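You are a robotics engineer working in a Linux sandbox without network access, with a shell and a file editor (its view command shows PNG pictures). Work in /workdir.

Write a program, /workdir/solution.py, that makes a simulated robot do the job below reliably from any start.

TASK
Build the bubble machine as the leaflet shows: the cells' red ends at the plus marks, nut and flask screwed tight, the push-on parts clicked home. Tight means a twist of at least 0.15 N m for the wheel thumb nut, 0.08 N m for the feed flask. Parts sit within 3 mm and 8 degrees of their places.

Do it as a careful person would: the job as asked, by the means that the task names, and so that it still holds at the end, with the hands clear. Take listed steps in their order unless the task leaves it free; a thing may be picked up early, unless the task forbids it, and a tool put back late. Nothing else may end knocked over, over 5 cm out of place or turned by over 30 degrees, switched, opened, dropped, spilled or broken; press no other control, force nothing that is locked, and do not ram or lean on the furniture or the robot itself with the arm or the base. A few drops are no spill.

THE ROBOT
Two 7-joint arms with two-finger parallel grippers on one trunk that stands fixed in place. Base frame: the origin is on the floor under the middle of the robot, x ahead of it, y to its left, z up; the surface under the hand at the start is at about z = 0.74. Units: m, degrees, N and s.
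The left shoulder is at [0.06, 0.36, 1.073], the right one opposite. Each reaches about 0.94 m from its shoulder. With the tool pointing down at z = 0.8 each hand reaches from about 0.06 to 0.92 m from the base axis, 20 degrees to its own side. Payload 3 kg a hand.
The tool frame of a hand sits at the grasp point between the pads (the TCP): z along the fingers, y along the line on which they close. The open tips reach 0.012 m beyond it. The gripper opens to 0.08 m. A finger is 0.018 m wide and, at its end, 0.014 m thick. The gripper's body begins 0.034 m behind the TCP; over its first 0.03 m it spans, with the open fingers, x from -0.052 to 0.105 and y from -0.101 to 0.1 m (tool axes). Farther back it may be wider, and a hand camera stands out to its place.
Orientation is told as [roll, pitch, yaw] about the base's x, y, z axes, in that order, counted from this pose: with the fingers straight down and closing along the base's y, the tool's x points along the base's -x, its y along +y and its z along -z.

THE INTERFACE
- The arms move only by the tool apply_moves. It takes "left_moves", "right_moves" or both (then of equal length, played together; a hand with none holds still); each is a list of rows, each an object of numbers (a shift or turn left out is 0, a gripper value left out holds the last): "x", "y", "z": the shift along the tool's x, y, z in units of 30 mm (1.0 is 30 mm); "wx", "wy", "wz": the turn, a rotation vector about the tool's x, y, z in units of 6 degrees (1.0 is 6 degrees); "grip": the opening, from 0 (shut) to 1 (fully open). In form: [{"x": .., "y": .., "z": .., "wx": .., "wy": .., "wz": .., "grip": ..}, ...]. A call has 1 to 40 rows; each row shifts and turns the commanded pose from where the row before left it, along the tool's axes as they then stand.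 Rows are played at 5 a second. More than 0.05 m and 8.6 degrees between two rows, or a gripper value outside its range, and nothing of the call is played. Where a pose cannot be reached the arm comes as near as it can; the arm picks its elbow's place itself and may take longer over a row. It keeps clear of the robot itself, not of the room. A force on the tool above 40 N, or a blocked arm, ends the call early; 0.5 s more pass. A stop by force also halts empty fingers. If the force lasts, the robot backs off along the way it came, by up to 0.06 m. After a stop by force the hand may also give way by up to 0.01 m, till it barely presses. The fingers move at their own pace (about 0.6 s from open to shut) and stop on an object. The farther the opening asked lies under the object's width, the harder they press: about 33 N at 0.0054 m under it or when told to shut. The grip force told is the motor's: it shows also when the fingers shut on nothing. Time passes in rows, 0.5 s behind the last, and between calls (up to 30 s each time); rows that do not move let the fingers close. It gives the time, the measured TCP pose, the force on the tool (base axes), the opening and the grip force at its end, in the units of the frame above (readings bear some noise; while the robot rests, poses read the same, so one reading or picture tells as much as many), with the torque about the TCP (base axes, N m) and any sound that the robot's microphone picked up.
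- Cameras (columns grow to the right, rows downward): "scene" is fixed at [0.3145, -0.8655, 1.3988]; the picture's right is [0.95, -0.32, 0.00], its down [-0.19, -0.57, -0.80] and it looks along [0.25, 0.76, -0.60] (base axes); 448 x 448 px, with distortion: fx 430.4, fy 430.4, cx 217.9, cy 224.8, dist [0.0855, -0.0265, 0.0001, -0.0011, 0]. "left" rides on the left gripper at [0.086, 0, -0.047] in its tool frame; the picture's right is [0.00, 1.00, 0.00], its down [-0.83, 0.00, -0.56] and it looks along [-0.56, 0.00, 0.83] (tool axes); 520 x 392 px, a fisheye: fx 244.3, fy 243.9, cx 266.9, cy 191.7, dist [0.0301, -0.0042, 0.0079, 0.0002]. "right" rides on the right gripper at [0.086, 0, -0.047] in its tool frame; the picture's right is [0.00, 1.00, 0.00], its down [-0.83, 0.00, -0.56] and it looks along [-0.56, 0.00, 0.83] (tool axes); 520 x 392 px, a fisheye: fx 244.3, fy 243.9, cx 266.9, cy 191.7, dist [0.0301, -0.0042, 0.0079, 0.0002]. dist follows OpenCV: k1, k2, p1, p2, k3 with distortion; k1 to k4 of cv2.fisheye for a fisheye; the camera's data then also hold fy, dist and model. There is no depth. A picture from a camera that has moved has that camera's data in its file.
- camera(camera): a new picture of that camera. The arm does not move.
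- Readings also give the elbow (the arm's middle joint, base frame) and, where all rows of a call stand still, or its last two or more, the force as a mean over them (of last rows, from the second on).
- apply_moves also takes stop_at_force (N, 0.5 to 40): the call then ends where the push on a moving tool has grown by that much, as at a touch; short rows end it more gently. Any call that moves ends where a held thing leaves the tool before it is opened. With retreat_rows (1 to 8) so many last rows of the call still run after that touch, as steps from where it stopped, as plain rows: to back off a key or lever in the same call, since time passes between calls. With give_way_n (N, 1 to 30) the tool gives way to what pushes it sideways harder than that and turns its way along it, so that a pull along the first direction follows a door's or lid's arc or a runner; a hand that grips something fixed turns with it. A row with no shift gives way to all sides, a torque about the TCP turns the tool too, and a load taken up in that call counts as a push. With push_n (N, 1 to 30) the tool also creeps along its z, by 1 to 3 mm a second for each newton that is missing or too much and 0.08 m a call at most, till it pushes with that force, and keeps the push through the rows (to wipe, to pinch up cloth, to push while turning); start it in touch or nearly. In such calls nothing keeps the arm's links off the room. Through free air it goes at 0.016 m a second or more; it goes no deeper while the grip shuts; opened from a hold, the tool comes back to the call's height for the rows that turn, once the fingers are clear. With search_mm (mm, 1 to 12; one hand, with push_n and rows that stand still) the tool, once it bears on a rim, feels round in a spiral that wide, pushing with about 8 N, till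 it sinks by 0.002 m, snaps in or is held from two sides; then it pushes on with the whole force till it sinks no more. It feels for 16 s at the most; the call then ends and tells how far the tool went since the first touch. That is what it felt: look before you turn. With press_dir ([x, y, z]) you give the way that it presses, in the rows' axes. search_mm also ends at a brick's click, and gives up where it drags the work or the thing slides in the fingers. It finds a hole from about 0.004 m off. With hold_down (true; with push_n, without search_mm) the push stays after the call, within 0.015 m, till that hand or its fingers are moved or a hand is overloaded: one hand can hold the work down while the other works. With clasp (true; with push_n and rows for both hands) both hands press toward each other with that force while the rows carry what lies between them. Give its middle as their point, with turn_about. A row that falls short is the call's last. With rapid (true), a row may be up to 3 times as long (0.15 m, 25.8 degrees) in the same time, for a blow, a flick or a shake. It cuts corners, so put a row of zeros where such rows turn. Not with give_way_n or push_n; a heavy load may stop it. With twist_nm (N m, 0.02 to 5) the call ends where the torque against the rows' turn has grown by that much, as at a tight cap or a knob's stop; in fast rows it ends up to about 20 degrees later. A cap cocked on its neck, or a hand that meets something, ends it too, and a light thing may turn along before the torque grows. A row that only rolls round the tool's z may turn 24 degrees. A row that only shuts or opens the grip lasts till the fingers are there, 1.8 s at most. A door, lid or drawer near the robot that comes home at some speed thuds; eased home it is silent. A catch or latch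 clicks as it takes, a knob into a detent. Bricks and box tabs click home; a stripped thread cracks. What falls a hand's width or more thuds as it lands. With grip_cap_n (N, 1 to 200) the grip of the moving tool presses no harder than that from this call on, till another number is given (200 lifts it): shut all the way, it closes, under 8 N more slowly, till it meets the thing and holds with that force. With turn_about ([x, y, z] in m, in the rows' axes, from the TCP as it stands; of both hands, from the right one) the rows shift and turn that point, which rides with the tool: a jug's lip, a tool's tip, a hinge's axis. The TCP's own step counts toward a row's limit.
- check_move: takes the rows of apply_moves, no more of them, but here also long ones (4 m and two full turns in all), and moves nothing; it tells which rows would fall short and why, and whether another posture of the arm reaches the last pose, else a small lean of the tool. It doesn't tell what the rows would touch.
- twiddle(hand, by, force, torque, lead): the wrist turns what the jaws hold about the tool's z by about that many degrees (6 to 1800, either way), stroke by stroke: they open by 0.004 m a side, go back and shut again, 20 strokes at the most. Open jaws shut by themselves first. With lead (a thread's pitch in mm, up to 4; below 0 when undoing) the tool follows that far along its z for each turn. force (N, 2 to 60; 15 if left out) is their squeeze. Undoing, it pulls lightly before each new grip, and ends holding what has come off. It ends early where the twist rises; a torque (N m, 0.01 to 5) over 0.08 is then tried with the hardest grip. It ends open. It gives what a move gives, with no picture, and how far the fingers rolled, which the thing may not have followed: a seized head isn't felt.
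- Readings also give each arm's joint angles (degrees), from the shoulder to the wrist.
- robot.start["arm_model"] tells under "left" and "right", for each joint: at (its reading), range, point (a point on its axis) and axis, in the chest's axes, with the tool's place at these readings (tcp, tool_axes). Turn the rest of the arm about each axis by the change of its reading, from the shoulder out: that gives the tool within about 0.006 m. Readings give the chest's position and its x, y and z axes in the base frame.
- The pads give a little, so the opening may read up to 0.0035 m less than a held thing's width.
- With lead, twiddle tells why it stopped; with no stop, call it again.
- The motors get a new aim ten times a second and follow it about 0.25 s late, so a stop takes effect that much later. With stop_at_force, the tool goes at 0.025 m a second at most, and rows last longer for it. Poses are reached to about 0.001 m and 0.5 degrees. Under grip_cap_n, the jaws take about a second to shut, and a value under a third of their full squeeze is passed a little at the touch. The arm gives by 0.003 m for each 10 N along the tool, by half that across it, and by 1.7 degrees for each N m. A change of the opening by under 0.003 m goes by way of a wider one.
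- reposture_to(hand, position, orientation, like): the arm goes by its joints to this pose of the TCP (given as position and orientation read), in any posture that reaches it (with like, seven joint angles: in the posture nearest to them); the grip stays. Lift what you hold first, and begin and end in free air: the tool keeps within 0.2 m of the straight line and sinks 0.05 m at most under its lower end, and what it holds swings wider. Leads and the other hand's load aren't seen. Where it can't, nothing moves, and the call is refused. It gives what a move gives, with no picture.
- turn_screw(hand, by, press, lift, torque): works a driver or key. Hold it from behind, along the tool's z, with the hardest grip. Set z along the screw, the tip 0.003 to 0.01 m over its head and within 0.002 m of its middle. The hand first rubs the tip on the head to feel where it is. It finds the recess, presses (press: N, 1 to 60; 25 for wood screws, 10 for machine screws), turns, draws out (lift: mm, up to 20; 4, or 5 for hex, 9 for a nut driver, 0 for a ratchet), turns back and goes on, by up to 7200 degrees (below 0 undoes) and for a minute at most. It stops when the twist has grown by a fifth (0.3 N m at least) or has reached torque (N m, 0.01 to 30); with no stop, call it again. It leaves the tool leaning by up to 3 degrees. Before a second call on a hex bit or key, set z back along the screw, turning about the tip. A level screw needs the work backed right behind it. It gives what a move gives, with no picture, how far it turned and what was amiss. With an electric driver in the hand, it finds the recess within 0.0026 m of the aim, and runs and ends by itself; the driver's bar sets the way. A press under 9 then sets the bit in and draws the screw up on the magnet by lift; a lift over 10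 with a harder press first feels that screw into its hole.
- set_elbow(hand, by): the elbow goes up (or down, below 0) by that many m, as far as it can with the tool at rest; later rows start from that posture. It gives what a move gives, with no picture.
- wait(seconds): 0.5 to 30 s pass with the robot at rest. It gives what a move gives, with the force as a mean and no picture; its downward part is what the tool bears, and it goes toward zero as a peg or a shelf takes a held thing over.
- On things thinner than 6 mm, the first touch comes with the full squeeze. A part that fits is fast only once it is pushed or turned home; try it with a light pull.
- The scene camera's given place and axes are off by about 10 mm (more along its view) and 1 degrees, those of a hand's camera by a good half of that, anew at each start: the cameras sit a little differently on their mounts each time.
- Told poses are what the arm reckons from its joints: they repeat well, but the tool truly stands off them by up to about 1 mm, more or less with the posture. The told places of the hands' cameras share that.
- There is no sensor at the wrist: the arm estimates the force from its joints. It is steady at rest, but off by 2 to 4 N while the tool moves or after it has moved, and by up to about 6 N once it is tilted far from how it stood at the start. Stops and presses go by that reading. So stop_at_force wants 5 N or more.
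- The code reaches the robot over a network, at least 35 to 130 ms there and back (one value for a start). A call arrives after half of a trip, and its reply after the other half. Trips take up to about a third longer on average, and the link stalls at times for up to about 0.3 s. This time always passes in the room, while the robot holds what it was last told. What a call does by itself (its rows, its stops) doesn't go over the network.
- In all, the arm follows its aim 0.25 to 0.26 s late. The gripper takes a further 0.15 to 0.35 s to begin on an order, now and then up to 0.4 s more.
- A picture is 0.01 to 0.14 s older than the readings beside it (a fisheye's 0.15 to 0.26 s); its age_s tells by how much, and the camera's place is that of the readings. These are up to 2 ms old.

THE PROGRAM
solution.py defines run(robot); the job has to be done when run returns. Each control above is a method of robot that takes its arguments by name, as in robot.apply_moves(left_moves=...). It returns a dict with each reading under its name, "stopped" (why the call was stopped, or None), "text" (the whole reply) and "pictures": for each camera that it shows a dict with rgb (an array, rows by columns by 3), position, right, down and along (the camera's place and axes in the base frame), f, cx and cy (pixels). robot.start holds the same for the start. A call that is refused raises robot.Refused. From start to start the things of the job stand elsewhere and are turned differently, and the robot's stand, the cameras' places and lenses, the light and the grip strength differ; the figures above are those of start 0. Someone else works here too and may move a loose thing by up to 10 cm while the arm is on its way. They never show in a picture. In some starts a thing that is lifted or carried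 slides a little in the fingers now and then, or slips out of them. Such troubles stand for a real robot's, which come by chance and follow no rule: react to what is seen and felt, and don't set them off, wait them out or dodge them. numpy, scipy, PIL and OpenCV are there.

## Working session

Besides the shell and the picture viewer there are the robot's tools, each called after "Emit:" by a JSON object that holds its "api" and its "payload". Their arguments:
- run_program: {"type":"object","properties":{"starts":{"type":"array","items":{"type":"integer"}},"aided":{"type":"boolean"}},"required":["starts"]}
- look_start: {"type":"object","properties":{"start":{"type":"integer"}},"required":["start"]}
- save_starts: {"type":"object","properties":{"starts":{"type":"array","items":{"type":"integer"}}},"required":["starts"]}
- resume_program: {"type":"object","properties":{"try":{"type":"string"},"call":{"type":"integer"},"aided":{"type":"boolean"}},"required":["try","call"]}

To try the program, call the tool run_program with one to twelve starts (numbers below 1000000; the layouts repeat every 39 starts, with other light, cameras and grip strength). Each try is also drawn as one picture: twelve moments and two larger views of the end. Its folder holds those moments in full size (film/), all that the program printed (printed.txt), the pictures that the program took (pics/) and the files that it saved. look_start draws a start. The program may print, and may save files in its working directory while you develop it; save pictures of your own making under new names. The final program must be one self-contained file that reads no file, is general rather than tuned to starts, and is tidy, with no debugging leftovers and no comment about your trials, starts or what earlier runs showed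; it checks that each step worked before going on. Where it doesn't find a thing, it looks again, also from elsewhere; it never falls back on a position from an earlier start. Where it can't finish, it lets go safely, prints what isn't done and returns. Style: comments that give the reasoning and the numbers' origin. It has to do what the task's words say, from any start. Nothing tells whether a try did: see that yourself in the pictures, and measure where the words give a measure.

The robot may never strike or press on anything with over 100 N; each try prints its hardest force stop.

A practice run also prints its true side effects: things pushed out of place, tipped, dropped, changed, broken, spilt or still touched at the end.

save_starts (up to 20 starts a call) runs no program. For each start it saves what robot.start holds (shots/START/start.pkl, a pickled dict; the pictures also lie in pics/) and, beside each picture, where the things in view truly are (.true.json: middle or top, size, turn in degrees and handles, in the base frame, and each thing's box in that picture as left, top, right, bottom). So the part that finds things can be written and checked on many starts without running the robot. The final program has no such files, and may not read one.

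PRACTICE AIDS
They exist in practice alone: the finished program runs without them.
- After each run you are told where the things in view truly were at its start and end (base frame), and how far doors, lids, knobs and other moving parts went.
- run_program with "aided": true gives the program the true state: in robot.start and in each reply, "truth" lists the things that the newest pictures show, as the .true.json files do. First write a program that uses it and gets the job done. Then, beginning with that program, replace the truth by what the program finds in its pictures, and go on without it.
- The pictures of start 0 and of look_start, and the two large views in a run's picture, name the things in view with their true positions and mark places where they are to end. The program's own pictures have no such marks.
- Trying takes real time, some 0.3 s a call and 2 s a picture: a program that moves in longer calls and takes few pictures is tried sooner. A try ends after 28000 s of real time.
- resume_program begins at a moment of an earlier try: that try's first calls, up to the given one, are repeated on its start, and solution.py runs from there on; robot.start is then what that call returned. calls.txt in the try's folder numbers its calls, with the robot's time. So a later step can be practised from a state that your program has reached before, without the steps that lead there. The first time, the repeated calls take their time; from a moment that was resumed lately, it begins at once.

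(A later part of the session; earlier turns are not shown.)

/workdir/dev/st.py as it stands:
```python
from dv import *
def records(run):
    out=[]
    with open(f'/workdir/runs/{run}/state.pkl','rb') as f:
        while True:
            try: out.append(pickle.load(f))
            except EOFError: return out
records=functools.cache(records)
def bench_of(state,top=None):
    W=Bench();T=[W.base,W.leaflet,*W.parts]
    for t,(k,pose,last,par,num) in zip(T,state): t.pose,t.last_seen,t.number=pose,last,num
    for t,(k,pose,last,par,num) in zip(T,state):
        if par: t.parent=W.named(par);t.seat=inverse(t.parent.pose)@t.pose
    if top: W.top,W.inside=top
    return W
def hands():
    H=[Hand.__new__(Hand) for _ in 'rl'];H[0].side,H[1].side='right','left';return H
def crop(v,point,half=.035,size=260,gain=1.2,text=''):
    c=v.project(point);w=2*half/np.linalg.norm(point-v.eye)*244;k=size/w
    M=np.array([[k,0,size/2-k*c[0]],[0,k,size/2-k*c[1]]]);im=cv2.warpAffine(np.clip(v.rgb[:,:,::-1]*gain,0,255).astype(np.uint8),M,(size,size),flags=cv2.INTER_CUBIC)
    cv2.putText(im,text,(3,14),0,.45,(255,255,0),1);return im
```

View /workdir/v/a.png

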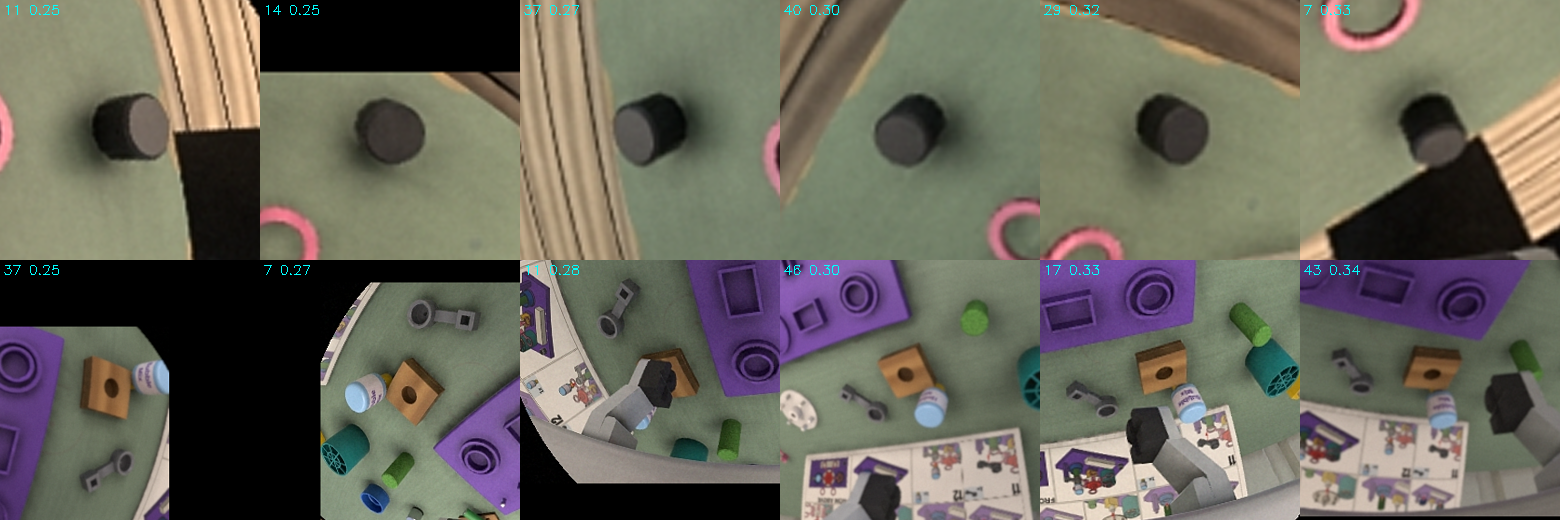

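```bash
cd /workdir; wc -l src/* dev/*.py; cat src/00_head* src/10_geometry* src/20_shapes* src/30_paints*
```

```text
    12 src/00_head.py
    77 src/10_geometry.py
   155 src/20_shapes.py
    22 src/30_paints.py
   106 src/35_models.py
   119 src/37_kinds.py
   180 src/40_view.py
   127 src/45_fit.py
   189 src/47_find.py
   249 src/50_bench.py
   181 src/60_hand.py
   294 src/65_plan.py
   492 src/70_fitter.py
    30 dev/a5.py
    22 dev/a6.py
    13 dev/a7.py
    20 dev/a8.py
    14 dev/a8b.py
    15 dev/a9.py
     6 dev/build.py
    25 dev/cal5.py
    46 dev/cam.py
     1 dev/drops.py
    30 dev/dv.py
    14 dev/e1.py
     4 dev/ed.py
     8 dev/f1.py
    21 dev/f2.py
     6 dev/f3.py
     9 dev/f4.py
    11 dev/f5.py
     7 dev/f6.py
    13 dev/fits.py
     6 dev/g1.py
     6 dev/g2.py
    14 dev/g3.py
    26 dev/g4.py
    53 dev/gym.py
    15 dev/h1.py
    19 dev/hull.py
    65 dev/jd.py
     5 dev/jt.py
     7 dev/k1.py
    10 dev/k2.py
    15 dev/k3.py
     7 dev/lib.py
    17 dev/logs.py
    12 dev/m1.py
    13 dev/m2.py
    31 dev/m5.py
    66 dev/meas.py
    18 dev/mont.py
    16 dev/moved.py
    28 dev/p1.py
    16 dev/p2.py
     7 dev/p3.py
    17 dev/p4.py
    12 dev/p5.py
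    13 dev/pm.py
     7 dev/pv.py
    26 dev/q1.py
    78 dev/rec.py
    15 dev/reg.py
    47 dev/replay.py
    23 dev/s1.py
    15 dev/s2.py
    16 dev/show.py
    22 dev/slips.py
    21 dev/st.py
    24 dev/t1.py
    22 dev/t2.py
    26 dev/x_probe.py
    27 dev/x_search.py
  3401 total
import collections
import contextlib
import dataclasses
import functools
import itertools
import math

import cv2
import numpy as np
from scipy.ndimage import gaussian_filter
from scipy.spatial import KDTree
from scipy.spatial.transform import Rotation
# ---------------------------------------------------------------- geometry

MM = 0.001
UP = np.array([0.0, 0.0, 1.0])
HAND_DOWN = np.diag([-1.0, 1.0, -1.0])      # the tool's axes at roll = pitch = yaw = 0


def frame(at=(0, 0, 0), axes=None):
    """A pose as a 4 x 4 matrix."""
    pose = np.eye(4)
    pose[:3, 3] = at
    if axes is not None:
        pose[:3, :3] = axes
    return pose


def turn(axis, degrees):
    """The rotation by so many degrees about "x", "y" or "z"."""
    i = "xyz".index(axis)
    j, k = (i + 1) % 3, (i + 2) % 3
    c, s = math.cos(math.radians(degrees)), math.sin(math.radians(degrees))
    matrix = np.eye(3)
    matrix[j, j], matrix[j, k], matrix[k, j], matrix[k, k] = c, -s, s, c
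    return matrix


def upright(x, y, z, yaw=0.0):
    return frame((x, y, z), turn("z", yaw))


def inverse(pose):
    return frame(-pose[:3, :3].T @ pose[:3, 3], pose[:3, :3].T)


def carry(pose, points):
    """Points given in the frame of a pose, told in the frame outside it."""
    return np.asarray(points) @ pose[:3, :3].T + pose[:3, 3]


def shifted(pose, by):
    return frame(pose[:3, 3] + by, pose[:3, :3])


def raised(pose, height):
    return shifted(pose, height * UP)


def nudge(step):
    """The pose for six numbers: a shift and a rotation vector."""
    return frame(step[:3], Rotation.from_rotvec(step[3:6]).as_matrix())


def twist_of(pose):
    return np.r_[pose[:3, 3], Rotation.from_matrix(pose[:3, :3]).as_rotvec()]


def gap(a, b):
    """How far two poses are apart: metres and degrees."""
    cosine = (np.trace(a[:3, :3].T @ b[:3, :3]) - 1) / 2
    return float(np.linalg.norm(a[:3, 3] - b[:3, 3])), math.degrees(math.acos(min(1.0, max(-1.0, cosine))))


def yaw_of(pose):
    return math.degrees(math.atan2(pose[1, 0], pose[0, 0]))


def lean_of(pose):
    return math.degrees(math.acos(min(1.0, max(-1.0, pose[2, 2]))))


def wrap(degrees, period=360.0):
    return (degrees + period / 2) % period - period / 2


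def unit(vectors):
    vectors = np.asarray(vectors, float)
    return vectors / np.maximum(np.linalg.norm(vectors, axis=-1, keepdims=True), 1e-12)
# ---------------------------------------------------------------- shapes

def block(paint, x, y, z, yaw=0.0, roll=0.0):
    """A box, given by its (low, high) spans in mm; it rolls about its own middle and yaws about the origin."""
    spans = np.array([x, y, z], float) * MM
    return dict(paint=paint, half=(spans[:, 1] - spans[:, 0]) / 2,
                middle=turn("z", yaw) @ spans.mean(axis=1), axes=turn("z", yaw) @ turn("x", roll))


def lathe(paint, outline, x=0.0, y=0.0):
    """A turned piece: a closed outline of (radius, height) in mm about an upright axis through x, y."""
    return dict(paint=paint, outline=np.array(outline, float) * MM, axis=np.array([x, y, 0.0]) * MM)


def rod(paint, radius, low, high, x=0.0, y=0.0):
    return lathe(paint, [(0, low), (radius, low), (radius, high), (0, high)], x, y)


def tube(paint, bore, radius, low, high, x=0.0, y=0.0):
    return lathe(paint, [(bore, low), (radius, low), (radius, high), (bore, high)], x, y)


def square_tube(paint, inner, outer, low, high, x=0.0, y=0.0):
    """Four walls; inner and outer are the half widths along x and y."""
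    z = (low, high)
    return ([block(paint, sorted((x + s * inner[0], x + s * outer[0])), (y - outer[1], y + outer[1]), z)
             for s in (-1, 1)]
            + [block(paint, (x - inner[0], x + inner[0]), sorted((y + s * inner[1], y + s * outer[1])), z)
               for s in (-1, 1)])


class Shape:
    """A rigid thing made of boxes and turned pieces: it can be hit by rays and lists its edges."""

    EDGE_STEP = 1.5 * MM        # about 3 px in a close look, so that neighbouring samples are independent

    def __init__(self, *pieces):
        self.boxes = [p for p in pieces if "half" in p]
        self.lathes = [p for p in pieces if "outline" in p]
        # A band is one side of an outline, swept about its axis: x, y, r0, z0, r1, z1.
        bands, self.band_paints = [], []
        for piece in self.lathes:
            for a, b in zip(piece["outline"], np.roll(piece["outline"], -1, axis=0)):
                if a[0] > 0 or b[0] > 0:
                    bands.append([*piece["axis"][:2], *a, *b])
                    self.band_paints.append(piece["paint"])
        self.bands = np.array(bands).reshape(-1, 6)
        self.paints = [p["paint"] for p in self.boxes] + self.band_paints
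        self.crease_points, self.crease_ways = self._creases()
        self.low, self.high = self.crease_points.min(axis=0), self.crease_points.max(axis=0)
        self.middle = (self.low + self.high) / 2
        self.radius = float(np.linalg.norm(self.crease_points - self.middle, axis=1).max()) + MM

    def _spread(self, length):
        count = max(2, int(length / self.EDGE_STEP + 0.37))
        return (np.arange(count) + 0.5) / count

    def _creases(self):
        points, ways = [], []
        for box in self.boxes:
            for i in range(3):
                along = 2 * self._spread(2 * box["half"][i]) - 1
                for signs in itertools.product((-1, 1), repeat=2):
                    local = np.tile(np.insert(np.array(signs, float), i, 0), (len(along), 1))
                    local[:, i] = along
                    points.append(box["middle"] + (local * box["half"]) @ box["axes"].T)
                    ways.append(np.tile(box["axes"][:, i], (len(along), 1)))
        for piece in self.lathes:
            for radius, z in piece["outline"]:
                if radius > 0:
                    a = 2 * np.pi * self._spread(2 * np.pi * radius)
                    points.append(piece["axis"] + np.c_[radius * np.cos(a), radius * np.sin(a), np.full(len(a), z)])
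                    ways.append(np.c_[-np.sin(a), np.cos(a), np.zeros(len(a))])
        return np.concatenate(points), np.concatenate(ways)

    def skin(self):
        """Points all over the surface, close enough that no finger fits between them."""
        step = max(5 * MM, self.radius / 22)

        def line(low, high):
            return np.linspace(low, high, math.ceil(abs(high - low) / step) + 1)

        points = []
        for box in self.boxes:
            grid = np.stack(np.meshgrid(*(line(-half, half) for half in box["half"])), axis=-1).reshape(-1, 3)
            points.append(box["middle"] + grid[(abs(grid) == box["half"]).any(axis=1)] @ box["axes"].T)
        for x, y, r0, z0, r1, z1 in self.bands:
            for share in line(0, math.hypot(r1 - r0, z1 - z0))[:-1] / math.hypot(r1 - r0, z1 - z0):
                radius = r0 + share * (r1 - r0)
                a = np.linspace(0, 2 * np.pi, 4 * math.ceil(radius / (2.5 * MM)) + 2)[:-1]
                points.append(np.c_[x + radius * np.cos(a), y + radius * np.sin(a), np.full(len(a), z0 + share * (z1 - z0))])
        return np.concatenate(points)

    def edges(self, eye):
        """Points and directions of all creases, and of the round sides' outlines as seen from the eye."""
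        points, ways = [self.crease_points], [self.crease_ways]
        for x, y, r0, z0, r1, z1 in self.bands:
            if abs(z1 - z0) < MM:
                continue
            away = math.hypot(eye[0] - x, eye[1] - y)
            radius_at_eye = r0 + (r1 - r0) * (eye[2] - z0) / (z1 - z0)
            if away <= abs(radius_at_eye):
                continue
            share = self._spread(abs(z1 - z0))[:, None]
            for side in (-1, 1):
                a = math.atan2(eye[1] - y, eye[0] - x) + side * math.acos(radius_at_eye / away)
                start = np.array([x + r0 * math.cos(a), y + r0 * math.sin(a), z0])
                end = np.array([x + r1 * math.cos(a), y + r1 * math.sin(a), z1])
                points.append(start + share * (end - start))
                ways.append(np.tile(unit(end - start), (len(share), 1)))
        return np.concatenate(points), np.concatenate(ways)

    def cast(self, eye, rays):
        """For unit rays from the eye: the distance to the first hit, the piece hit and its normal."""
        depth, piece, normal = np.full(len(rays), np.inf), np.full(len(rays), -1), np.zeros((len(rays), 3))

        def aimed_at(middle, radius):
            to = middle - eye
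            return np.flatnonzero(rays @ to >= math.sqrt(to @ to - radius ** 2) if to @ to > radius ** 2
                                  else np.ones(len(rays), bool))

        def keep(which, t, index, normals):
            nearer = (t > 0) & (t < depth[which])
            depth[which[nearer]], piece[which[nearer]], normal[which[nearer]] = t[nearer], index, normals[nearer]

        with np.errstate(divide="ignore", invalid="ignore"):
            for index, box in enumerate(self.boxes):
                which = aimed_at(box["middle"], np.linalg.norm(box["half"]))
                if len(which):
                    start, way = (eye - box["middle"]) @ box["axes"], rays[which] @ box["axes"]
                    a, b = (-box["half"] - start) / way, (box["half"] - start) / way
                    enter, leave = np.minimum(a, b), np.maximum(a, b).min(axis=1)
                    keep(which, np.where(enter.max(axis=1) < leave, enter.max(axis=1), -1), index,
                         box["axes"].T[enter.argmax(axis=1)])
            for index, (x, y, r0, z0, r1, z1) in enumerate(self.bands, len(self.boxes)):
                which = aimed_at(np.array([x, y, (z0 + z1) / 2]), math.hypot(max(r0, r1), (z1 - z0) / 2))
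                if not len(which):
                    continue
                start, way = eye - (x, y, z0), rays[which]
                if z0 == z1:
                    t = -start[2] / way[:, 2]
                    r = np.hypot(start[0] + t * way[:, 0], start[1] + t * way[:, 1])
                    keep(which, np.where((r - r0) * (r - r1) <= 0, t, -1), index, np.tile(UP, (len(which), 1)))
                    continue
                slope = (r1 - r0) / (z1 - z0)
                r = r0 + slope * start[2]
                a = way[:, 0] ** 2 + way[:, 1] ** 2 - (slope * way[:, 2]) ** 2
                b = way[:, :2] @ start[:2] - r * slope * way[:, 2]
                root = np.sqrt(b * b - a * (start[:2] @ start[:2] - r * r))
                for t in ((-b - root) / a, (-b + root) / a):
                    hit = start + t[:, None] * way
                    keep(which, np.where(hit[:, 2] * (hit[:, 2] - (z1 - z0)) <= 0, t, -1), index,
                         unit(np.c_[unit(hit[:, :2]), np.full(len(t), -slope)]))
        return depth, piece, normal
# Colours as the logarithm of red, green and blue over those of the table top, read off the parts' upper faces; then
# by how much a face may be darker and lighter than that.
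PAINTS = {
    "table": (0.0, 0.0, 0.0, 1.0, 0.6),
    "black": (-0.53, -0.64, -0.5, 1.0, 0.25),
    "blue": (-0.98, -0.47, 0.22, 1.2, 0.35),
    "green": (-0.45, 0.1, -0.31, 0.65, 0.35),
    "grey": (-0.08, -0.18, -0.01, 0.9, 0.35),
    "label": (0.52, 0.44, 0.64, 0.6, 0.35),
    "mirror": (-0.42, -0.44, -0.42, 0.5, 0.2),        # bright metal that shows the table
    "olive": (-0.15, 0.14, -0.41, 0.95, 0.3),
    "orange": (0.43, -0.31, -0.87, 0.8, 0.4),
    "pink": (0.46, -0.12, 0.19, 0.95, 0.3),
    "purple": (-0.02, -0.48, 0.35, 0.8, 0.3),
    "red": (0.45, -0.8, -0.79, 0.85, 0.45),
    "sky": (0.32, 0.41, 0.73, 0.5, 0.3),
    "steel": (0.14, 0.04, 0.2, 0.6, 0.8),
    "teal": (-1.0, -0.15, -0.03, 1.2, 0.35),
    "white": (0.62, 0.48, 0.59, 0.65, 0.45),
    "wood": (0.3, -0.08, -0.32, 1.0, 0.35),
    "yellow": (0.58, 0.28, -0.9, 0.75, 0.4),
}
```

```bash
cd /workdir; cat src/35_models* src/37_kinds*
```

```text
# ---------------------------------------------------------------- the kit
# Sizes are in mm, measured by fitting these models to close pictures; rounded corners make some look a little under
# size. A part's frame sits in the middle of its underside, or under its socket. The base's x runs toward the post;
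# the wheel's row and the cells' row lie along it.

DECK = 20.0                                 # the top of the base's plate
WHEEL_ROW, CELL_ROW = 25.1, -42.8
MOTOR_AT, GEARBOX_AT, DISH_AT, POST_AT, KNOB_AT = -86.6, -11.5, 63.5, 115.5, -109.6
CELLS_AT = (-44.7, 21.5)
PIN_CIRCLE = 32.0                           # the radius on which the hub's six pins stand
RACK_TOP = 6.0
CUP_AT = POST_AT - DISH_AT                  # the arm reaches from the post to over the wick


def base_shape(plate_only=False):
    top = 19.2
    pieces = [block("purple", (-133, 133), (-69.4, 69.4), (3.5, top))]
    if plate_only:
        return Shape(*pieces)
    pieces += [block("purple", (POST_AT - 7.9, POST_AT + 7.9), (WHEEL_ROW - 7.9, WHEEL_ROW + 7.9), (top, 91.4)),
               block("purple", (POST_AT - 4, POST_AT + 4), (WHEEL_ROW - 4, WHEEL_ROW + 4), (91.4, 104)),
               tube("purple", 12.9, 15.8, top, 31.2, MOTOR_AT, WHEEL_ROW),
               tube("purple", 21, 24.55, top, 27.2, MOTOR_AT, WHEEL_ROW),
               tube("purple", 27.1, 29.45, top, 25.2, DISH_AT, WHEEL_ROW),
               *square_tube("purple", (18.6, 12.6), (21.35, 15.35), top, 31, GEARBOX_AT, WHEEL_ROW),
               rod("steel", 3, top, 31.3, KNOB_AT, CELL_ROW)]
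    ink = (top, top + 0.1)
    for x in CELLS_AT:
        pieces.append(block("white", (x + 16.8, x + 19.2), (-68.5, -58.5), ink))        # the upright of the plus
        for s in (-1, 1):
            pieces.append(block("white", (x + s * 18 - 5, x + s * 18 + 5), (-64.7, -62.3), ink))
            pieces.append(block("purple", sorted((x + s * 26, x + s * 28.3)), (CELL_ROW - 12.45, CELL_ROW + 12.45),
                                (top, 31.4)))
            pieces += [block("purple", sorted((x + s * 17, x + s * 23)),
                             sorted((CELL_ROW + t * 7.85, CELL_ROW + t * 10.15)), (top, 26.6)) for t in (-1, 1)]
    return Shape(*pieces)


def bossed_disc(paint, bore, radius, thickness, boss, height):
    return lathe(paint, [(bore, 0), (radius, 0), (radius, thickness), (boss, thickness), (boss, height), (bore, height)])


SHAPES = {
    "base": base_shape(),
    "plate": base_shape(plate_only=True),
    "cell": Shape(rod("green", 6.8, 0, 38.7), rod("red", 6.8, 38.7, 48.6), rod("mirror", 2.6, 48.6, 50)),
    "knob": Shape(lathe("black", [(0, 11.5), (3.5, 11.5), (3.5, 0), (10.5, 0), (10.5, 11.3), (11, 11.8), (11, 16.4),
                                  (9.6, 18), (0, 18)])),
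    "cover": Shape(*square_tube("white", (62.8, 13.3), (65.3, 15.8), 0.4, 17.9),
                   block("white", (-65.3, 65.3), (-15.8, 15.8), (17.9, 19.9))),
    "gearbox": Shape(block("yellow", (-18.1, 18.1), (-12.05, 12.05), (0.5, 39.7)), rod("white", 9.1, 39.7, 57.8),
                     rod("mirror", 4, 57.8, 75.8), rod("mirror", 3, 75.8, 91)),
    "motor": Shape(rod("black", 12, 1, 4.8), rod("mirror", 12, 4.8, 25), rod("steel", 11.8, 25, 25.4),
                   rod("steel", 2, 25.4, 38)),
    "fan": Shape(rod("orange", 7.6, 0, 23.5),
                 *[block("orange", (7, 22), (-7.5, 7.5), (5.8, 6.4), yaw=72 * k, roll=29.6) for k in range(5)]),
    "dish": Shape(lathe("blue", [(0, 0.8), (26.1, 0.8), (26.1, 25.7), (23.1, 25.7), (23.1, 4), (17.3, 4), (17.3, 13.3),
                                 (13.5, 13.3), (13.5, 4), (0, 4)])),
    # The duct's inside looks teal from either end, as if it had a floor halfway; the grille's ring marks its top.
    "duct": Shape(tube("teal", 25.5, 28.5, 0.3, 55.7), rod("teal", 25.5, 27, 29), tube("teal", 12, 14, 53.7, 55.7)),
    "wick": Shape(rod("olive", 13, 1.7, 51.6)),
    "hub": Shape(bossed_disc("white", 4.1, 41.05, 3.5, 10.9, 17.8),
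                 *[block("white", (PIN_CIRCLE - 3.05, PIN_CIRCLE + 3.05), (-3.05, 3.05), (3.5, 15.7), yaw=60 * k)
                   for k in range(6)]),
    "wand": Shape(*square_tube("pink", (3.4, 3.4), (7, 7), 0, 13.9), block("pink", (7, 26.9), (-2.9, 2.9), (0, 3.2)),
                  tube("pink", 12, 16.8, 0, 3.1, 43.4)),
    "nut": Shape(bossed_disc("red", 2.5, 29.65, 2.05, 13.55, 16.85)),
    "arm": Shape(*square_tube("grey", (4.4, 4.4), (8.9, 8.9), 0, 15.8), block("grey", (8.9, 38), (-5.8, 5.8), (0, 7.7)),
                 lathe("grey", [(2, 0), (14.7, 0), (14.7, 16), (10.5, 16), (10.5, 4), (2, 4)], CUP_AT)),
    # The label goes only part of the way round, so it is left out.
    "flask": Shape(rod("yellow", 9, 0, 15.3),
                   lathe("sky", [(0, 15.3), (10, 15.3), (15, 21), (17, 24), (17, 58.5), (15.5, 60), (0, 60)])),
    "stand": Shape(block("wood", (-28, 28), (-28, 28), (0, 18))),
    "rack": Shape(block("wood", (-40, 40), (-35, 35), (0, RACK_TOP)),
                  *[block("wood", (x - 1.5, x + 1.5), (y - 3, y + 3), (RACK_TOP, 10))
                    for x in (-32, -14, 14, 32) for y in (-20, 20)]),
    # An A3 sheet that leans back by 24 degrees; its frame sits under the middle of its foot, with y to the back.
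    "leaflet": Shape(block("white", (-217.5, 217.5), (62, 64), (-13.4, 296.6), roll=-24)),
}


@functools.cache
def wheel_shape(pins):
    """The hub with wands on some of its pins. Their sockets show its turn; their rings have too much play for that."""
    pieces = [piece for pin in pins for piece in (
        block("pink", (PIN_CIRCLE - 7, PIN_CIRCLE + 7), (-7, 7), (3.5, 17.4), yaw=60 * pin),
        block("pink", (PIN_CIRCLE + 7, PIN_CIRCLE + 17), (-2.9, 2.9), (3.2, 6.4), yaw=60 * pin))]
    return Shape(*SHAPES["hub"].boxes, *SHAPES["hub"].lathes, *pieces)


@functools.cache
def gripper_shape(opening):
    """The gripper in the tool's frame, at an opening in mm, a little larger than pictures and touch show it."""
    pieces = [block("white", (-23, 23), (-104, 104), (-66, -34)), block("white", (-32, 32), (-104, 104), (-105, -66)),
              block("black", (-53, -28), (-17, 17), (-80, -44))]
    for s in (-1, 1):
        for paint, half, inner, outer, z in (("black", 9.5, 0, 14.5, (-10, 12)), ("white", 10, 4, 19, (-10, -2)),
                                             ("white", 11, 4, 27, (-34, -10))):
            pieces.append(block(paint, (-half, half), sorted((s * (opening / 2 + inner), s * (opening / 2 + outer))), z))
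    return Shape(*pieces)


def fingertip_shape(opening):
    """The faces of the fingertips that the camera sees: a black pad on a white backing, at an opening in mm."""
    return Shape(*[block(paint, (8, 9), sorted((s * (opening / 2 + inner), s * (opening / 2 + outer))), (-9, 9.8))
                   for s in (-1, 1) for paint, inner, outer in (("black", 0, 9.8), ("white", 9.8, 14.3))])
@dataclasses.dataclass(frozen=True)
class Kind:
    """What the robot knows of one sort of part. Lengths are in mm, in the part's frame."""

    name: str
    paint: str                  # the paint to look for first
    repeat: int                 # it looks and fits the same after this turn about its z; 0 for a round part
    rests: tuple                # the ways it may lie, from the one it is mounted in to the farthest from that
    grip: tuple = (0, 0, 0)     # where the TCP goes to mount it
    width: float = 0.0          # what the fingers then close on
    depth: float = 0.0          # how far it slides home from where it may first touch the machine
    across: tuple = (0,)        # the yaws of the tool that suit the grip, apart from the part's own repeats
    handles: tuple = ()         # more places to pick it up by: x, z, the axis on which the fingers close, the width
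    snaps: bool = False         # whether it is a push-on part that clicks home
    lead: float = 0.0           # how far a screwed part sinks in one turn,
    torque: float = 0.0         # and the N m to tighten it with: a third more than the task asks
    squeeze: float = 30.0       # N


# A way to lie is the lean of a part's z and its roll about that; the odd ones follow from the shapes' hulls.
UPRIGHT, ON_SIDE, ON_FLANK, ON_END, UPSIDE_DOWN = (0, 0), (90, 0), (90, 90), (90, 180), (180, 0)
# The fingertips reach 12 mm beyond the TCP, so each grip is high enough for them to clear what lies below.
KINDS = {
    "cell": Kind("battery cell", "green", 0, (ON_SIDE, UPRIGHT), (-6.5, 0, 25), 13.6, 11.5, (0, 180)),
    "knob": Kind("speed knob", "black", 0, (UPRIGHT, ON_SIDE, UPSIDE_DOWN), (0, 0, 15), 22, 11.5, snaps=True),
    "cover": Kind("battery cover", "white", 180, (UPRIGHT, ON_END, ON_FLANK, UPSIDE_DOWN), (0, 0, 16), 31.6, 14,
                  handles=((50, 10, "y", 31.6), (50, 10, "z", 19.5)), snaps=True),
    "gearbox": Kind("wheel gearbox", "yellow", 180, (UPRIGHT, ON_SIDE, ON_FLANK, (107, 0)), (0, 0, 59), 18, 11,
                    (0, 30, 60, 90, 120, 150)),
    "motor": Kind("fan motor", "steel", 0, (UPRIGHT, ON_SIDE), (0, 0, 26), 24, 11.5, snaps=True),
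    "fan": Kind("fan", "orange", 72, (UPRIGHT, (129, 20)), (0, 0, 25.5), 15.4, 12, (0, 18, 36, 54),
                ((0, 21, "y", 15.4),), snaps=True),
    "dish": Kind("drip dish", "blue", 0, (UPRIGHT, ON_SIDE, UPSIDE_DOWN), (0, 0, 24), 52, 5.5),
    "duct": Kind("air duct", "teal", 0, (UPRIGHT, ON_SIDE, UPSIDE_DOWN), (0, 0, 50), 57, 50,
                 handles=((0, 12, "y", 57),), snaps=True),
    "wick": Kind("foam wick", "olive", 0, (UPRIGHT, ON_SIDE), (0, 0, 48), 26, 9.5, squeeze=15),
    "hub": Kind("wheel hub", "white", 60, (UPRIGHT, UPSIDE_DOWN), (0, 0, 19), 21.8, 33),
    "wand": Kind("bubble wand", "pink", 360, (UPRIGHT, ON_END, (90, 101), (90, -101), (169, 0)), (2, 0, 14), 14, 13,
                 (0, 180), ((43.4, 1.5, "y", 33.6), (43.4, 1.5, "z", 3.1))),
    "nut": Kind("wheel thumb nut", "red", 0, (UPRIGHT, UPSIDE_DOWN), (0, 0, 17.5), 27, 15,
                handles=((0, 1, "y", 59.3),), lead=1, torque=0.2),
    "arm": Kind("feed arm", "grey", 360, (UPRIGHT, ON_END, (90, 96), (90, -96), UPSIDE_DOWN), (0, 0, 14.5), 17.8, 12,
                (0, 180), ((CUP_AT, 8, "y", 29.4), (CUP_AT, 8, "z", 16)), snaps=True),
    "flask": Kind("feed flask", "sky", 0, (UPRIGHT, ON_SIDE, UPSIDE_DOWN), (0, 0, 50), 34, 12, lead=3, torque=0.11),
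    "stand": Kind("flask stand", "wood", 90, (UPRIGHT,)),
    "rack": Kind("cell rack", "wood", 180, (UPRIGHT,)),
}


def tipped(way):
    return frame(axes=turn("y", way[0]) @ turn("z", way[1]))


def resting(kind, way, x, y, yaw):
    """The pose of a thing that touches the table lying one way, with its middle over x, y."""
    shape, pose = SHAPES[kind], tipped(way)
    middle = carry(pose, shape.middle)
    lowest = carry(pose, shape.crease_points)[:, 2].min() if way[0] else 0
    return upright(x, y, TABLE_Z, yaw) @ shifted(pose, -np.array([middle[0], middle[1], lowest]))


def resting_poses(kind, ways, x, y):
    """All the poses that it may have there, 12 degrees apart."""
    return [resting(kind, way, x, y, yaw) for way in ways
            for yaw in range(0, 360 if way[0] % 180 else KINDS[kind].repeat or 1, 12)]


def end_over_end(kind, pose):
    """A pose turned over about the part's middle."""
    middle = SHAPES[kind].middle
    return pose @ frame(middle, turn("x", 180)) @ frame(-middle)


def settled(kind, pose):
    """A fitted pose without what pictures can't tell: a lean of a few degrees, a mm of height, a round part's roll."""
    lean, shape = lean_of(pose), SHAPES[kind]
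    if kind == "wick" and lean > 96:                # both of its ends are alike
        return settled(kind, end_over_end(kind, pose))
    if lean > 174:
        return end_over_end(kind, settled(kind, end_over_end(kind, pose)))
    middle, bearing = carry(pose, shape.middle), math.degrees(math.atan2(pose[1, 2], pose[0, 2]))
    if lean < 6:
        level = frame(middle, turn("z", yaw_of(pose))) @ frame(-shape.middle)
        return level if level[2, 3] > TABLE_Z + 2.5 * MM else upright(*level[:2, 3], TABLE_Z, yaw_of(pose))
    if kind == "cell" and abs(lean - 90) < 3 and middle[2] < TABLE_Z + 16 * MM:
        level = resting(kind, ON_SIDE, *middle[:2], bearing)
        return raised(level, RACK_TOP * MM if middle[2] - level[2, 3] > RACK_TOP / 2 * MM else 0)
    if not KINDS[kind].repeat:
        pose = frame(middle, turn("z", bearing) @ turn("y", lean)) @ frame(-shape.middle)
    return raised(pose, max(0, TABLE_Z - carry(pose, shape.crease_points)[:, 2].min()))


def misfit(kind, pose, seat):
    """How a part's middle lies from its place at a seat, in mm, and by how many degrees it is turned from it."""
    middle, repeat, local = SHAPES[kind].middle, KINDS[kind].repeat, inverse(seat) @ pose
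    return ((carry(pose, middle) - carry(seat, middle)) / MM,
            math.hypot(lean_of(local), wrap(yaw_of(local), repeat) if repeat else 0))


def mounting_plan():
    """The leaflet's steps in their order: the sort of part, what it goes on, and the seats there that take one each."""
    def seat(x, y, z, yaw=0.0):
        return upright(x * MM, y * MM, z * MM, yaw)

    # A cell's z points to its red end, and the plus marks are at the post's side.
    return [("cell", "base", [seat(x - 25, CELL_ROW, DECK + 7) @ tipped(ON_SIDE) for x in CELLS_AT]),
            ("knob", "base", [seat(KNOB_AT, CELL_ROW, DECK)]),
            ("cover", "base", [seat(np.mean(CELLS_AT), CELL_ROW, DECK)]),
            ("gearbox", "base", [seat(GEARBOX_AT, WHEEL_ROW, DECK)]),
            ("motor", "base", [seat(MOTOR_AT, WHEEL_ROW, DECK)]),
            ("fan", "base", [seat(MOTOR_AT, WHEEL_ROW, DECK + 26)]),
            ("dish", "base", [seat(DISH_AT, WHEEL_ROW, DECK)]),
            ("duct", "base", [seat(MOTOR_AT, WHEEL_ROW, DECK)]),
            ("wick", "dish", [seat(0, 0, 4)]),
            ("hub", "gearbox", [seat(0, 0, 58)]),
            ("wand", "hub", [seat(0, 0, 3.5, 60 * k) @ seat(PIN_CIRCLE, 0, 0) for k in range(6)]),
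            ("nut", "hub", [seat(0, 0, 18)]),
            ("arm", "base", [seat(POST_AT, WHEEL_ROW, 92, 180)]),
            ("flask", "arm", [seat(CUP_AT, 0, 4)])]
```

```bash
cd /workdir; cat src/60_hand*; cat dev/q1.py
```

```text
# ---------------------------------------------------------------- hands

SHOULDERS = {"left": np.array([0.06, 0.36, 1.073]), "right": np.array([0.06, -0.36, 1.073])}
SIDES = {"left": 1.0, "right": -1.0}
FULL_OPENING = 80.0                     # mm
ROW_SHIFT, ROW_TURN = 0.03, 6.0         # the units of a row
BRISK, STEADY, GENTLE = 0.045, 0.02, 0.005      # metres a row; the limit is 0.05
TOUCH = 7.0                             # N: safely over the 4 N by which the force reading wanders in motion
FOLDED = 0.493                          # the most stretch left in an arm, 5 degrees before the elbow's stop
WRIST = (0, 0, -0.21)                   # where the last joint lies in the tool's frame, by the arm's model


def tool_pose(at, yaw, pitch=0.0):
    """The tool at a point, turned by yaw; a pitch above 0 raises the camera's side."""
    return frame(at, turn("z", yaw) @ turn("y", pitch) @ HAND_DOWN)


def backed(tool, distance):
    """A tool's pose drawn back along its fingers."""
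    return tool @ frame((0, 0, -distance))


def split_turn(axes):
    """A tool's axes as a yaw and the rotation vector of the tilt that follows it."""
    _, _, z, w = Rotation.from_matrix(axes @ HAND_DOWN).as_quat()
    yaw = math.degrees(2 * math.atan2(z, w))
    return yaw, Rotation.from_matrix(turn("z", -yaw) @ axes @ HAND_DOWN).as_rotvec()


class Trouble(Exception):
    """A step that didn't work."""


class Hand:
    """One arm with its gripper and camera. Openings are in mm."""

    def __init__(self, robot, side, readings):
        self.robot, self.side, self.readings = robot, side, readings
        self.lens = Lens(robot.start["pictures"][side])
        self.aim = self.pose            # rows count from the pose last commanded, not from the one reached
        self.part = None                # what it holds,
        self.hold = None                # that part's pose in the tool's frame,
        self.width = 0.0                # and the opening at which the fingers stopped on it

    def read(self, name):
        return np.array(self.readings[f"{self.side}_{name}"], float)

    @property
    def pose(self):
        axes = Rotation.from_euler("xyz", self.read("orientation"), degrees=True).as_matrix()
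        return frame(self.read("position"), axes @ HAND_DOWN)

    @property
    def opening(self):
        return float(self.read("gripper_width")) / MM

    @property
    def load(self):
        """What it holds, as a list of bodies."""
        return [(self.part.shape, self.pose @ self.hold)] if self.part else []

    def easy_yaw(self, point):
        """The tool's yaw at a point with the last joint in the middle of its range of -209 to 119 degrees."""
        out = point[:2] - SHOULDERS[self.side][:2]
        return math.degrees(math.atan2(out[1], out[0])) - 45 * SIDES[self.side]

    def wrist_turn(self, pose):
        """How far the last joint is from the middle of its range at a pose, with the elbow up."""
        return wrap(split_turn(pose[:3, :3])[0] - self.easy_yaw(pose[:3, 3]))

    def stretch(self, pose):
        """How far the arm is from its full length at a pose, in m.

        By the arm's model the last joint lies 0.088 m beside the wrist, which is at most 0.719 m from the shoulder.
        """
        out = carry(pose, WRIST) - SHOULDERS[self.side]
        along = out @ pose[:3, 2]
        return 0.719 - math.hypot(along, np.linalg.norm(out - along * pose[:3, 2]) - 0.088)

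    def strain(self, pose):
        """A cost that grows toward the limits of arm and wrist at a pose and on the way in, and is endless beyond."""
        stretches, wrist = (self.stretch(pose), self.stretch(backed(pose, 0.05))), abs(self.wrist_turn(pose))
        slack = min(*stretches, FOLDED - max(stretches))
        # Far over on the other side it would meet the other arm, even with that at rest.
        across = max(0, *(-SIDES[self.side] * carry(pose, np.array([(0, 0, 0), WRIST]))[:, 1]))
        if slack < 8 * MM or wrist > 152 or across > 0.34:
            return math.inf
        return (0.02 / slack) ** 2 + (wrist / 110) ** 4 + (across / 0.22) ** 4

    def within_reach(self, pose, spare=0.03):
        """The pose, shifted level toward the shoulder or away from it as far as need be."""
        inward = unit((SHOULDERS[self.side] - pose[:3, 3]) * (1, 1, 0))
        for _ in range(60):
            stretch = self.stretch(pose)
            if not spare < stretch < FOLDED - spare:
                pose = shifted(pose, math.copysign(5 * MM, FOLDED / 2 - stretch) * inward)
        return pose

    def path(self, line, pace, spin=8.0, ease=True):
        """Poses a row apart along a line of poses; the yaw goes the way round that the wrist allows."""
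        values = np.array([[*pose[:3, 3], self.easy_yaw(pose[:3, 3]) + self.wrist_turn(pose), *split_turn(pose[:3, :3])[1]]
                           for pose in line])
        changes = np.diff(values, axis=0)
        small = np.array([gap(a, b)[1] < 12 for a, b in itertools.pairwise(line)])
        changes[small, 3] = wrap(changes[small, 3])
        values[1:] = values[0] + np.cumsum(changes, axis=0)
        angles = abs(changes[:, 3]) + np.degrees(np.linalg.norm(changes[:, 4:], axis=1))
        marks = np.r_[0, np.cumsum(np.maximum(np.linalg.norm(changes[:, :3], axis=1) / pace, angles / spin))]
        count = max(1, math.ceil(marks[-1]))
        steps = np.ones(count) if count < 3 or not ease else np.r_[0.5, np.ones(count - 1), 0.6, 0.25]
        rows = np.transpose([np.interp(np.cumsum(steps) / steps.sum() * marks[-1], marks, column) for column in values.T])
        return [frame(v[:3], turn("z", v[3]) @ Rotation.from_rotvec(v[4:]).as_matrix() @ HAND_DOWN) for v in rows]

    def call(self, name, **arguments):
        """Calls one of the robot's controls, notes the readings, and checks that a held part is still there."""
        before = self.pose[:3, 3]
        reply = getattr(self.robot, name)(**arguments)
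        self.readings.update(reply)
        if self.part and (self.opening < 0.7 * self.width or "left the tool" in reply["text"]):
            part, self.part, back = self.part, None, before - self.pose[:3, 3]
            # The fingers take a moment to shut and the arm to stop, so it fell a little way back.
            part.lose(self.pose[:3, 3] + unit(back) * min(0.1, np.linalg.norm(back)))
            raise Trouble(f"{part} slipped out of the fingers")
        return reply

    def play(self, poses, opening=None, **options):
        """Plays poses as rows, 40 to a call, and returns the last reply."""
        scale = np.repeat([ROW_SHIFT, math.radians(ROW_TURN)], 3)
        for first in range(0, len(poses), 40):
            batch = poses[first:first + 40]
            rows = [dict(zip(("x", "y", "z", "wx", "wy", "wz"), map(float, twist_of(inverse(a) @ b) / scale)))
                    for a, b in zip([self.aim, *batch], batch)]
            if opening is not None:
                rows[0]["grip"] = float(np.clip(opening / FULL_OPENING, 0, 1))
            reply = self.call("apply_moves", **{self.side + "_moves": rows}, **options)
            off, turned = gap(batch[-1], self.pose)
            # The arm lands within 0.3 mm of its aim, so half of a small miss is taken for an error in the aim.
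            share = 1.0 if reply["stopped"] or "push_n" in options or off > MM or turned > 1 else 0.5
            self.aim = batch[-1] @ nudge(share * twist_of(inverse(batch[-1]) @ self.pose))
            if reply["stopped"] or off > 0.01:
                break
        return reply

    def move(self, *legs, pace=BRISK, opening=None, **options):
        """Moves along legs, each a pose or a line of poses, and eases off at the end of each."""
        poses = [self.aim]
        for leg in legs:
            poses += self.path([poses[-1], *np.reshape(leg, (-1, 4, 4))], pace)
        return self.play(poses[1:], opening, **options)

    def feel(self, goal):
        """Moves slowly toward a pose till it touches something."""
        return self.move(goal, pace=GENTLE, stop_at_force=TOUCH)

    def press(self, force, **options):
        """Pushes straight down with a force for a second, or as long as a search takes."""
        way = [float(value) for value in -self.aim[2, :3]]
        return self.play([self.aim] * 5, push_n=force, press_dir=way, **options)

    def raise_elbow(self):
        """The elbow sags sideways over many moves, which uses up the last joint's range; this puts it back on top."""
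        shoulder = SHOULDERS[self.side]
        aside = np.cross(unit((carry(self.pose, WRIST) - shoulder) * (1, 1, 0)), self.read("elbow") - shoulder)[2]
        if abs(aside) > 0.09:
            before = self.pose  # dev
            self.call("set_elbow", hand=self.side, by=0.3)
            self.aim = self.pose
            note("  elbow", self.side, aside, np.cross(unit((carry(self.pose, WRIST) - shoulder) * (1, 1, 0)), self.read("elbow") - shoulder)[2], gap(before, self.pose)[0] / MM)  # dev

    def unwind(self):
        """Rolls the tool back from the end of the last joint's range, where screwing leaves it."""
        wound = SIDES[self.side] * (self.read("joint angles")[6] + 45)
        rolls = np.arange(8, abs(wound) - 70, 8)
        if len(rolls):
            self.play([self.aim @ upright(0, 0, 0, math.copysign(roll, wound)) for roll in rolls])

    def look(self):
        """A picture from where the hand stands. It may be 0.26 s old, so the hand first rests."""
        self.call("wait", seconds=0.5)
        picture = self.robot.camera(camera=self.side)["pictures"][self.side]
        return View(picture, self.lens, self.pose, self.opening * MM)
from st import *
def posture(side,pose):
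    mirror=np.array([1,-SIDES[side],1])
    last,y,z=(carry(pose,WRIST)-SHOULDERS[side])*mirror,pose[:3,1]*mirror*-SIDES[side],pose[:3,2]*mirror
    fore=unit(last)
    for _ in range(5):
        w=last-.088*unit(fore-(fore@z)*z);D=min(np.linalg.norm(w),.719)
        line=math.acos(w[2]/np.linalg.norm(w));up=line-math.acos((.3266**2+D*D-.3928**2)/(2*.3266*D));fo=line+math.acos((.3928**2+D*D-.3266**2)/(2*.3928*D))
        q2=math.degrees(up)-14.63;f=math.degrees(fo)+12.12;q1=math.degrees(math.atan2(w[1],w[0]))
        A=turn('z',q1)@turn('y',f);fore=A[:,2]
    zl=z@A;q5=math.degrees(math.atan2(zl[1],zl[0]));q6=math.degrees(math.acos(zl[2]));B=A@turn('z',q5)@turn('y',q6);yl=y@B
    return np.array([q1,q2,0,f-q2,q5,q6,wrap(math.degrees(math.atan2(-yl[0],yl[1]))+45)-45])
if __name__=='__main__':
  lg=readlog('011_start2')
  for s in('left','right'): print(posture(s,toolpose(lg[0][2],s)).round(1),lg[0][2][s+'_joint angles'],lg[0][2]['arm_model'][s]['range'])
  R=[]
  for run in sorted(glob.glob('/workdir/runs/01[01]_*')):
    run=os.path.basename(run)
    for n,(name,kw,r) in enumerate(_rl(run) if 0 else readlog.__wrapped__(run)):
        for s in('left','right'):
            if s+'_moves' in kw:
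                p=toolpose(r,s);R.append([int(run[2]),int(run[9:]),n,s=='left',180-lean_of(p),'out of reach' in r['text'],*posture(s,p),*r[s+'_joint angles']])
  R=np.array(R);np.save('q1.npy',R);np.set_printoptions(suppress=True,linewidth=200)
  U=R[R[:,4]<3];print('upright q6 nominal',np.percentile(U[:,11],[0,.1,1,5,50]).round());print('diff',np.percentile(abs(U[:,6:13]-U[:,13:]),[50,90,99,100],axis=0).round())
  for lo,hi in((0,5),(5,10),(10,15),(15,20),(20,30),(30,180)):
    print(lo,hi,[(int(k.sum()),int(R[k,5].sum()),int((abs(R[k,10]-R[k,17])>60).sum())) for a,b in((0,30),(30,60),(60,90),(90,120),(120,150),(150,181)) for k in [(R[:,11]>=lo)&(R[:,11]<hi)&(abs(R[:,10])>=a)&(abs(R[:,10])<b)]])
```

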